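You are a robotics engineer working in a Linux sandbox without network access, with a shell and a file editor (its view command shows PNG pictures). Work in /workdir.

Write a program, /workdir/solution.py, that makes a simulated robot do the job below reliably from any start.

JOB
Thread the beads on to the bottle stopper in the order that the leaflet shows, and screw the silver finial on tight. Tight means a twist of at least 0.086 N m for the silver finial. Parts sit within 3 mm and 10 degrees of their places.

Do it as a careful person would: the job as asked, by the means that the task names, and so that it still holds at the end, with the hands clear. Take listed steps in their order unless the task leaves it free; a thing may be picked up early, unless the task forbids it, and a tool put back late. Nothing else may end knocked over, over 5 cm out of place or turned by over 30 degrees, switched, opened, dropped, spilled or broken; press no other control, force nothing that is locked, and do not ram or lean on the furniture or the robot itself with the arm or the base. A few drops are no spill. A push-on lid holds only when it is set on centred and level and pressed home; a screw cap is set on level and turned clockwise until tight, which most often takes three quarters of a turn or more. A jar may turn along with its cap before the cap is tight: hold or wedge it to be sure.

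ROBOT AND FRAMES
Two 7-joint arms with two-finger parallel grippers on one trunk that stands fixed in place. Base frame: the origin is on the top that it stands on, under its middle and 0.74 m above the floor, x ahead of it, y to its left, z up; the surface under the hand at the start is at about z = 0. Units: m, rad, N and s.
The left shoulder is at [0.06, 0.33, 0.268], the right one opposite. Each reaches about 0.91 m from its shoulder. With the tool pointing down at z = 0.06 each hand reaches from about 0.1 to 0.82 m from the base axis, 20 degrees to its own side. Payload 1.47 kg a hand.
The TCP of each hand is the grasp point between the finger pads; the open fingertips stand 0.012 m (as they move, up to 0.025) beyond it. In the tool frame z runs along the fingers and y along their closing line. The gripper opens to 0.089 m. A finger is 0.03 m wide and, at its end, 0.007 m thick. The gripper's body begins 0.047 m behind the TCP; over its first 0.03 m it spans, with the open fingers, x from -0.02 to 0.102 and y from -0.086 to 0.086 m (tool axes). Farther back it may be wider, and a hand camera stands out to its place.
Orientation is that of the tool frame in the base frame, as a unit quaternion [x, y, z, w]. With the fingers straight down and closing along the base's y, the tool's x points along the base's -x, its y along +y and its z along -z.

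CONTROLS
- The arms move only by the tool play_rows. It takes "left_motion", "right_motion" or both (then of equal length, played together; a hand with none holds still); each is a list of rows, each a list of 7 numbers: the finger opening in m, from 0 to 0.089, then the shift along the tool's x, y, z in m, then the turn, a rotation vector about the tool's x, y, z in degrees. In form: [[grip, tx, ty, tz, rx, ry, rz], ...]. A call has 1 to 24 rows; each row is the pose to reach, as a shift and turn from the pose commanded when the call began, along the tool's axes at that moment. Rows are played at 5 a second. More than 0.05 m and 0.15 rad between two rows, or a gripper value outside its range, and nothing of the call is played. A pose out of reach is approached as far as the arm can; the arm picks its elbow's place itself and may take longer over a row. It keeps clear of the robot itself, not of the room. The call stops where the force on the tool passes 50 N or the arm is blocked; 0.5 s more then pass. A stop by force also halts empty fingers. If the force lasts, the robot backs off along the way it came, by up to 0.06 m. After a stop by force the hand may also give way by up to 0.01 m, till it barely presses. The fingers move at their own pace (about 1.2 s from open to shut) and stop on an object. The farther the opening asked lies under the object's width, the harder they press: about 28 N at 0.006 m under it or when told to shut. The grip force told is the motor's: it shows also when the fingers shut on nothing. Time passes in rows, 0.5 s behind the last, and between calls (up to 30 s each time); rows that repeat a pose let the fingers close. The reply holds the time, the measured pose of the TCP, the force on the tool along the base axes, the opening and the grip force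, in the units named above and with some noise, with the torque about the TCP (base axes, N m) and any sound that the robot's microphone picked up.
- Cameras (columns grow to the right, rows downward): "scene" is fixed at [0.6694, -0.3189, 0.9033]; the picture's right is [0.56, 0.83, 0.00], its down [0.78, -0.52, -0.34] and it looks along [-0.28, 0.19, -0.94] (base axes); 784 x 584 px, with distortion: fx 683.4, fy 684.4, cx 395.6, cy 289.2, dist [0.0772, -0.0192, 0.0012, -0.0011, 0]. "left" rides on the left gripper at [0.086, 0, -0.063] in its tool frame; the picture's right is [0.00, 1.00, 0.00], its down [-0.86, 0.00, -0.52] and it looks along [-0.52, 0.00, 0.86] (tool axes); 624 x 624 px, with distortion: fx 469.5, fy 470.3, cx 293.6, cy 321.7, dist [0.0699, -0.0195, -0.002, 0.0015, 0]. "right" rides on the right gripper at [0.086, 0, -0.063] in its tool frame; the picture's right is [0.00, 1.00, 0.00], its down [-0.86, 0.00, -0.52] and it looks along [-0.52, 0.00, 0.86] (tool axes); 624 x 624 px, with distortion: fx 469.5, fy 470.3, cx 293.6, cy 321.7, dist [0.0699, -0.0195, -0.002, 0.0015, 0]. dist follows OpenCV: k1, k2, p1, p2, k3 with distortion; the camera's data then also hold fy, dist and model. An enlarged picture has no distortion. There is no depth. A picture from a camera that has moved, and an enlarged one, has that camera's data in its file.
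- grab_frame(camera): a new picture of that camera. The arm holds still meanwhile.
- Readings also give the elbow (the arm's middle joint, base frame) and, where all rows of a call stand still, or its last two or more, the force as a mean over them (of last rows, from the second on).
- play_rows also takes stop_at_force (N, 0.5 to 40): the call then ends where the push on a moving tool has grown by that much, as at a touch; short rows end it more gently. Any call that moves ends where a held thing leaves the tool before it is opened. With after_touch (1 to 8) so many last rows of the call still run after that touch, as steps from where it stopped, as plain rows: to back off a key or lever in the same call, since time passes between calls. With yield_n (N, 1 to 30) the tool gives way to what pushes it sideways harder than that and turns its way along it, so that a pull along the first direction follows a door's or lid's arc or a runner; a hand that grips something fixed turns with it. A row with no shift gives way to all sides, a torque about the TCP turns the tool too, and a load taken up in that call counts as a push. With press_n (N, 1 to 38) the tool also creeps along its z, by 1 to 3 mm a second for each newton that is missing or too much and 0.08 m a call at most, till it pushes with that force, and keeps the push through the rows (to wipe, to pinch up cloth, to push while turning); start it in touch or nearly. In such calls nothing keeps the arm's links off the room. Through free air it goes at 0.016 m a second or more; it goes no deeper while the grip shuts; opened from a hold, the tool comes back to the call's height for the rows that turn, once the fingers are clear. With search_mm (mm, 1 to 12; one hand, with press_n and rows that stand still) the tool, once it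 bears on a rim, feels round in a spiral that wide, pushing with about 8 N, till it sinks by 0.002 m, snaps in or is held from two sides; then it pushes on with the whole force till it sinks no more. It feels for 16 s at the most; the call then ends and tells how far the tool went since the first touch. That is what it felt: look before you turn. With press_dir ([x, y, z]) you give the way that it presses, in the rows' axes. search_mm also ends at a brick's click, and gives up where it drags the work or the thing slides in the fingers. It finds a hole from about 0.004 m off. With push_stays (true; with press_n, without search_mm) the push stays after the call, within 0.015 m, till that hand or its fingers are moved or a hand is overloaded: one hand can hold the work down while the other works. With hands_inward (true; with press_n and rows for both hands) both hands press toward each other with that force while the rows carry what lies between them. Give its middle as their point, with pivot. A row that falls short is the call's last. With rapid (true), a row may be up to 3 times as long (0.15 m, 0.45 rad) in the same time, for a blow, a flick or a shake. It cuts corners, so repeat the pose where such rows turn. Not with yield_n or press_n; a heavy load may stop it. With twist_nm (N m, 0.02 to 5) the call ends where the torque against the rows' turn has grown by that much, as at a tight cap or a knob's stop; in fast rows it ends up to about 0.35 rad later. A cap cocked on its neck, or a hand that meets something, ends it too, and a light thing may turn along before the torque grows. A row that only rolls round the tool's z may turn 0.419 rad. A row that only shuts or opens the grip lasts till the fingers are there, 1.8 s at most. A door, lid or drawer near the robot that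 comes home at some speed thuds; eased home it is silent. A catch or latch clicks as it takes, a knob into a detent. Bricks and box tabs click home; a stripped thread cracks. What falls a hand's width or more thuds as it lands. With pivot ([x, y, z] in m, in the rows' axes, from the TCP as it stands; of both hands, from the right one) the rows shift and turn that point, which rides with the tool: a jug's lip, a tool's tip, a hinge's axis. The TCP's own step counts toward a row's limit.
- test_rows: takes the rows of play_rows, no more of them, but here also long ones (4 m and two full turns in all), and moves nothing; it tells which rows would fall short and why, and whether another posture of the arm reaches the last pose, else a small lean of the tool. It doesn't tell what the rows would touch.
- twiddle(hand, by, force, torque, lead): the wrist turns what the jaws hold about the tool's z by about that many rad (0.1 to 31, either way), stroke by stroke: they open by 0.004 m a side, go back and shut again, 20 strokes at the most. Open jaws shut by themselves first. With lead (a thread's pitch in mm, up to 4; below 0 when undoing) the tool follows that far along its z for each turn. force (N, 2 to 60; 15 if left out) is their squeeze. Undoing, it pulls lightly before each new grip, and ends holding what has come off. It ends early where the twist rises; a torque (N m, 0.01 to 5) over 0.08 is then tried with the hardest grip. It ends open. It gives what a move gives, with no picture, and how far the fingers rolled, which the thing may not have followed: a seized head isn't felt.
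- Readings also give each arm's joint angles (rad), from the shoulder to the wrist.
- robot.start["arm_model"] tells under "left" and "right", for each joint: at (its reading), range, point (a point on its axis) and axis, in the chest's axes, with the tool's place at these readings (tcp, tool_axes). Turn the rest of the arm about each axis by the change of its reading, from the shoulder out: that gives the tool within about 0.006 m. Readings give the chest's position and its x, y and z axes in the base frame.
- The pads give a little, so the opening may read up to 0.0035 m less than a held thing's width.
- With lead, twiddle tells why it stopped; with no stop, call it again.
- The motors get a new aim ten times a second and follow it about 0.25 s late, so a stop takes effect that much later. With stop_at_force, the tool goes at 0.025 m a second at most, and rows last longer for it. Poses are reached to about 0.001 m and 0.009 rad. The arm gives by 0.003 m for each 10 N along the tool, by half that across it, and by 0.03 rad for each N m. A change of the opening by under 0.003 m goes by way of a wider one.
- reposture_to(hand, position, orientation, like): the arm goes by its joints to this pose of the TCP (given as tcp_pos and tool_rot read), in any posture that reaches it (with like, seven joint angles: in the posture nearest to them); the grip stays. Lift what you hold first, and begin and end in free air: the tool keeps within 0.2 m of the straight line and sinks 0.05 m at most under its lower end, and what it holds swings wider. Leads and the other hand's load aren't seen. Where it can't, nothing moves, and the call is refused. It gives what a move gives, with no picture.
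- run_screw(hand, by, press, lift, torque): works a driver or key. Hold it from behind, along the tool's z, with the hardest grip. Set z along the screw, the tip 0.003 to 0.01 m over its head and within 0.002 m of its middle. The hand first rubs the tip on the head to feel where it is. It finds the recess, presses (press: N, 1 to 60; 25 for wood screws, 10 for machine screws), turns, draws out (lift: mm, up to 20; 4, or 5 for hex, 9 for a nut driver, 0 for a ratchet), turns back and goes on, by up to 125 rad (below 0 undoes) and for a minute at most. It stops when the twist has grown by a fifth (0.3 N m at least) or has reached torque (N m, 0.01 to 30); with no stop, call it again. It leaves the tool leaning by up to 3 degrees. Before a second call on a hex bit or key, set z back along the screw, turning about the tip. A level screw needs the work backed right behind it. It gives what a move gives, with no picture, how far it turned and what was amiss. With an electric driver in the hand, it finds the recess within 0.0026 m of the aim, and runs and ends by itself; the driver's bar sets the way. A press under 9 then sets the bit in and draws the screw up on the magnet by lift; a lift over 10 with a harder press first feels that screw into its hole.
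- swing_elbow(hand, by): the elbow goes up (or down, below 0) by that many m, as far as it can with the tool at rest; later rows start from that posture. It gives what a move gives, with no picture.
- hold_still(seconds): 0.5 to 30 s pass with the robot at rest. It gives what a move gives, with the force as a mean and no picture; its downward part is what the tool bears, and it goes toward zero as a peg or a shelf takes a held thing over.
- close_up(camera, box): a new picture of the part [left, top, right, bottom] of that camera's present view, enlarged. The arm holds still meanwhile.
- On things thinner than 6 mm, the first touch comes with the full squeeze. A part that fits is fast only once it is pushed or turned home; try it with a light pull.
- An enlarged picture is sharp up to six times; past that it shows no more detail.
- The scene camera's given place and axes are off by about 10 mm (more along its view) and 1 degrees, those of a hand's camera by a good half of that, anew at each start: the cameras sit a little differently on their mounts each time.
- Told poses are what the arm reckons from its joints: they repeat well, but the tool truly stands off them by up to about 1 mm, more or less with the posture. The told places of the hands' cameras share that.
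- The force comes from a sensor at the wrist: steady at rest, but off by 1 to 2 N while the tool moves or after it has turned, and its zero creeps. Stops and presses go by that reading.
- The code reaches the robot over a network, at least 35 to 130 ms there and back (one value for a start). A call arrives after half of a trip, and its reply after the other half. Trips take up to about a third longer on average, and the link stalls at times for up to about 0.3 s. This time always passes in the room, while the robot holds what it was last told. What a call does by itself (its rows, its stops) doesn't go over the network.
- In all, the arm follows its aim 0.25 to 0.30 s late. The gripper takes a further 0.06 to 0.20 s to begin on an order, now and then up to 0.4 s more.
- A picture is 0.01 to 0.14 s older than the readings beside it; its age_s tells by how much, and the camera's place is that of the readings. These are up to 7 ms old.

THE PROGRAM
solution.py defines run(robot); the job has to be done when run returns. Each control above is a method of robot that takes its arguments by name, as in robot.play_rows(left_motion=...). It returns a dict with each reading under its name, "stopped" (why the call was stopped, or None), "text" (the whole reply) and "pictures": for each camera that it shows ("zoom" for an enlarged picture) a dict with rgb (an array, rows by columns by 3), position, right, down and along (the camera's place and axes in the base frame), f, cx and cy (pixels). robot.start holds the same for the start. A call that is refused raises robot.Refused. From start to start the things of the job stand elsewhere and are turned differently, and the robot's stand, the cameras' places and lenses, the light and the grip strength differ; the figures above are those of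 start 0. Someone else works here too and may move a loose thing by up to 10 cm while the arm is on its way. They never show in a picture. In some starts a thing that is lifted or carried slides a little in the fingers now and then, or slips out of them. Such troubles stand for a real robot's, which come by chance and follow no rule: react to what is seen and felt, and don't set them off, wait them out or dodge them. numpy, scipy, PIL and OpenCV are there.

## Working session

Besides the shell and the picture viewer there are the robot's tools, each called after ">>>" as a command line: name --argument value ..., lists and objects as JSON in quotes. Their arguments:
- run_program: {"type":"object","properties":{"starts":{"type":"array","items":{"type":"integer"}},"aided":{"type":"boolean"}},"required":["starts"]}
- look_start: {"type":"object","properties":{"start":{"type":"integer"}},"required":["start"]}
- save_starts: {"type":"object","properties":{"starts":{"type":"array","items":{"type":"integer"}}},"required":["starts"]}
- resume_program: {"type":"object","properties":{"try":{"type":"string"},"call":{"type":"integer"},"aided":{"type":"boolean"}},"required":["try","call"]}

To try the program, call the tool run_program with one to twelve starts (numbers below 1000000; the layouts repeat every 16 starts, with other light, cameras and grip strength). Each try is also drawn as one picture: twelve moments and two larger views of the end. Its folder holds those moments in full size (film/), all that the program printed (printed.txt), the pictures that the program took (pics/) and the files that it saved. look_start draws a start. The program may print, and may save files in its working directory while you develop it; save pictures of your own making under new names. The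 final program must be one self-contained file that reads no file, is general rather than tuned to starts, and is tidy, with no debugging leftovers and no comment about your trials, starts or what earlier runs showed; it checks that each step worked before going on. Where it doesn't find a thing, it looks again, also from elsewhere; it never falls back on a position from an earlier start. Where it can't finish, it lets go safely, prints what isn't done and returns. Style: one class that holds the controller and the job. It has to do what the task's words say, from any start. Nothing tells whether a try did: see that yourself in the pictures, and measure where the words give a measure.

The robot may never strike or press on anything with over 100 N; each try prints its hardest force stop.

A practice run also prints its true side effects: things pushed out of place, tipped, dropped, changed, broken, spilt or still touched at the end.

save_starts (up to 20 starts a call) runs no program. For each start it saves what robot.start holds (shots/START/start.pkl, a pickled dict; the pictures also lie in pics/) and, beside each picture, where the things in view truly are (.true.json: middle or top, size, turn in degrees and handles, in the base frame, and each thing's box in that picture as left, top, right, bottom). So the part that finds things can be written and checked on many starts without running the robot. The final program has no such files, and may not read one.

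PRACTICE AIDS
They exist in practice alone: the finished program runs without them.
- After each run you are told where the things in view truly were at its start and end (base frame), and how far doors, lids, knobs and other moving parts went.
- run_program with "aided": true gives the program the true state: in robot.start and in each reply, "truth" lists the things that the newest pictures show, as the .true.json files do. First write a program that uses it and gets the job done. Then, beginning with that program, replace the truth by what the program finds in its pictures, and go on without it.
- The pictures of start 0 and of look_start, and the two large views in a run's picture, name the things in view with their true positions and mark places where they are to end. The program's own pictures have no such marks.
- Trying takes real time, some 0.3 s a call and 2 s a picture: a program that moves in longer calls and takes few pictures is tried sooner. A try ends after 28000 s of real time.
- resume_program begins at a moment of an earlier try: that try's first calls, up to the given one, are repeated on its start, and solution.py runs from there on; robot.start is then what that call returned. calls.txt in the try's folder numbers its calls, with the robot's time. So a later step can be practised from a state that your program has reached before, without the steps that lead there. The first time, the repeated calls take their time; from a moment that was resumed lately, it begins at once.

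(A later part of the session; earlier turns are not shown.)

```bash
cd /workdir && cmp solution.py dev/final_v2.py && cmp solution.py runs/036_start73117/solution.py && echo "clean build in place"; grep -n "hold_still" runs/036_start73117/calls.txt | head -3; n=$(grep -m1 hold_still runs/036_start73117/calls.txt | cut -d' ' -f1); awk -v n=$n 'NR>=n-14 && NR<=n+3 {printf "%s:%.1f%s ", $1, $2-p, substr($4,1,4)} {p=$2}' runs/036_start73117/calls.txt; echo; cat runs/03[56]_start*/printed.txt | grep Trouble | sed 's/row [0-9]* ([a-z]* hand)//; s/the [a-z ]* is no longer/X is no longer/' | sort | uniq -c; python3 - <<'EOF'
from PIL import Image
import glob, os
d='/workdir/runs/036_start73117/'
n=int([l for l in open(d+'calls.txt') if 'hold_still' in l][0].split()[0])
fs=sorted(glob.glob(d+'pics/*.png'))
num=lambda f:int(os.path.basename(f).split('_')[0])
print(n,[os.path.basename(f) for f in fs if n-5<num(f)<n+75])
EOF
```

```text
clean build in place
159:159 220.3 s hold_still
145:1.7repo 146:0.1clos 147:0.1grab 148:1.9repo 149:0.1clos 150:0.1grab 151:5.7repo 152:1.4play 153:2.0play 154:0.2clos 155:0.9play 156:2.0play 157:1.6play 158:1.3play 159:1.6hold 160:1.2play 161:2.2play 162:1.6repo 
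      4 Trouble in "fetch": X is no longer where it was.
      2 Trouble in "fetch": stopped in : the held thing left the tool; the commanded pose is now the measured one.
      1 Trouble in "fetch": the pink drum is not between the fingers.
159 ['155_zoom.png', '156_zoom.png', '165_zoom.png', '166_zoom.png', '168_zoom.png', '170_zoom.png', '171_left.png', '173_zoom.png', '174_left.png', '177_zoom.png', '178_left.png', '183_zoom.png', '193_zoom.png', '194_zoom.png', '196_zoom.png', '198_zoom.png', '199_zoom.png', '201_zoom.png', '205_left.png', '207_left.png', '210_right.png', '213_right.png', '215_zoom.png', '217_zoom.png', '218_zoom.png', '220_zoom.png', '222_zoom.png', '223_zoom.png', '226_zoom.png', '229_zoom.png', '230_left.png', '232_zoom.png', '233_left.png']
```

```bash
cd /workdir && python3 - <<'EOF'
from PIL import Image
d='/workdir/runs/036_start73117/pics/'
fs=['177_zoom.png','178_left.png','183_zoom.png','205_left.png','207_left.png','230_left.png']
m=Image.new('RGB',(1200,800))
for i,f in enumerate(fs): m.paste(Image.open(d+f).convert('RGB').resize((400,400)),(400*(i%3),400*(i//3)))
m.save('/workdir/pics/m73117.png')
EOF
```

```text
(no output)
```

View /workdir/pics/m73117.png

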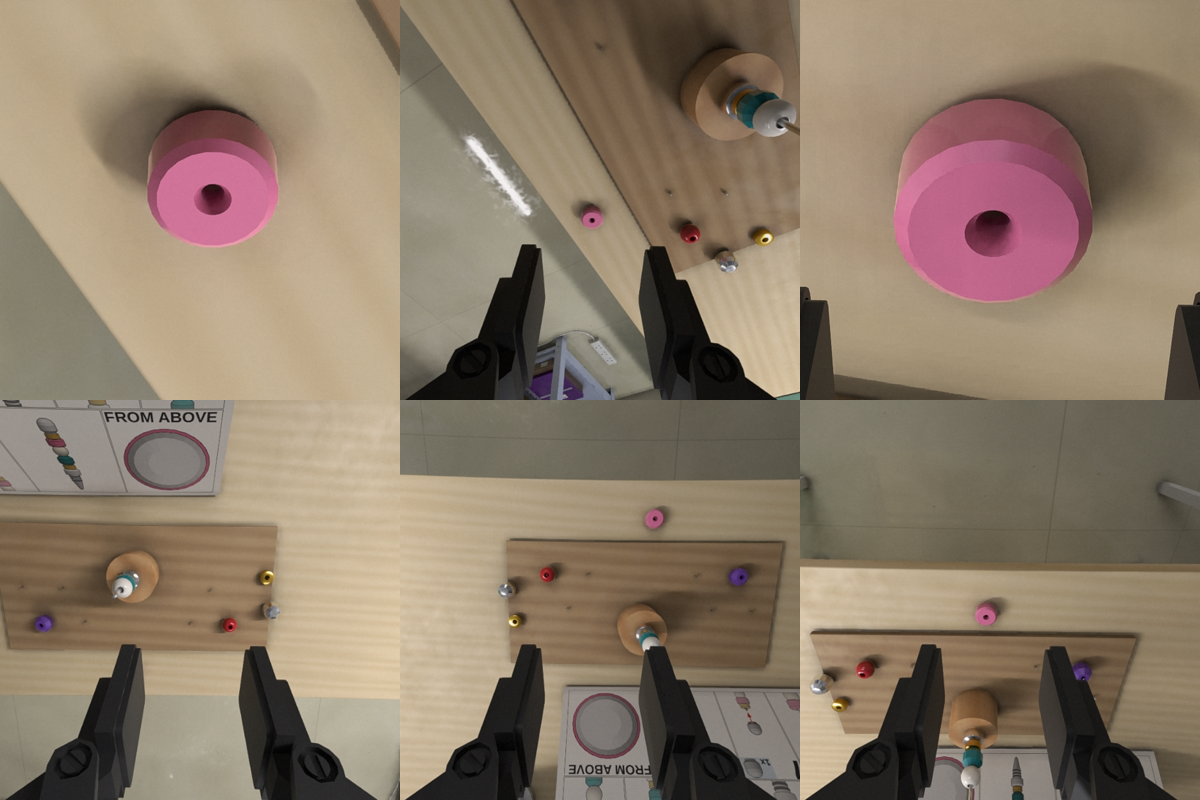

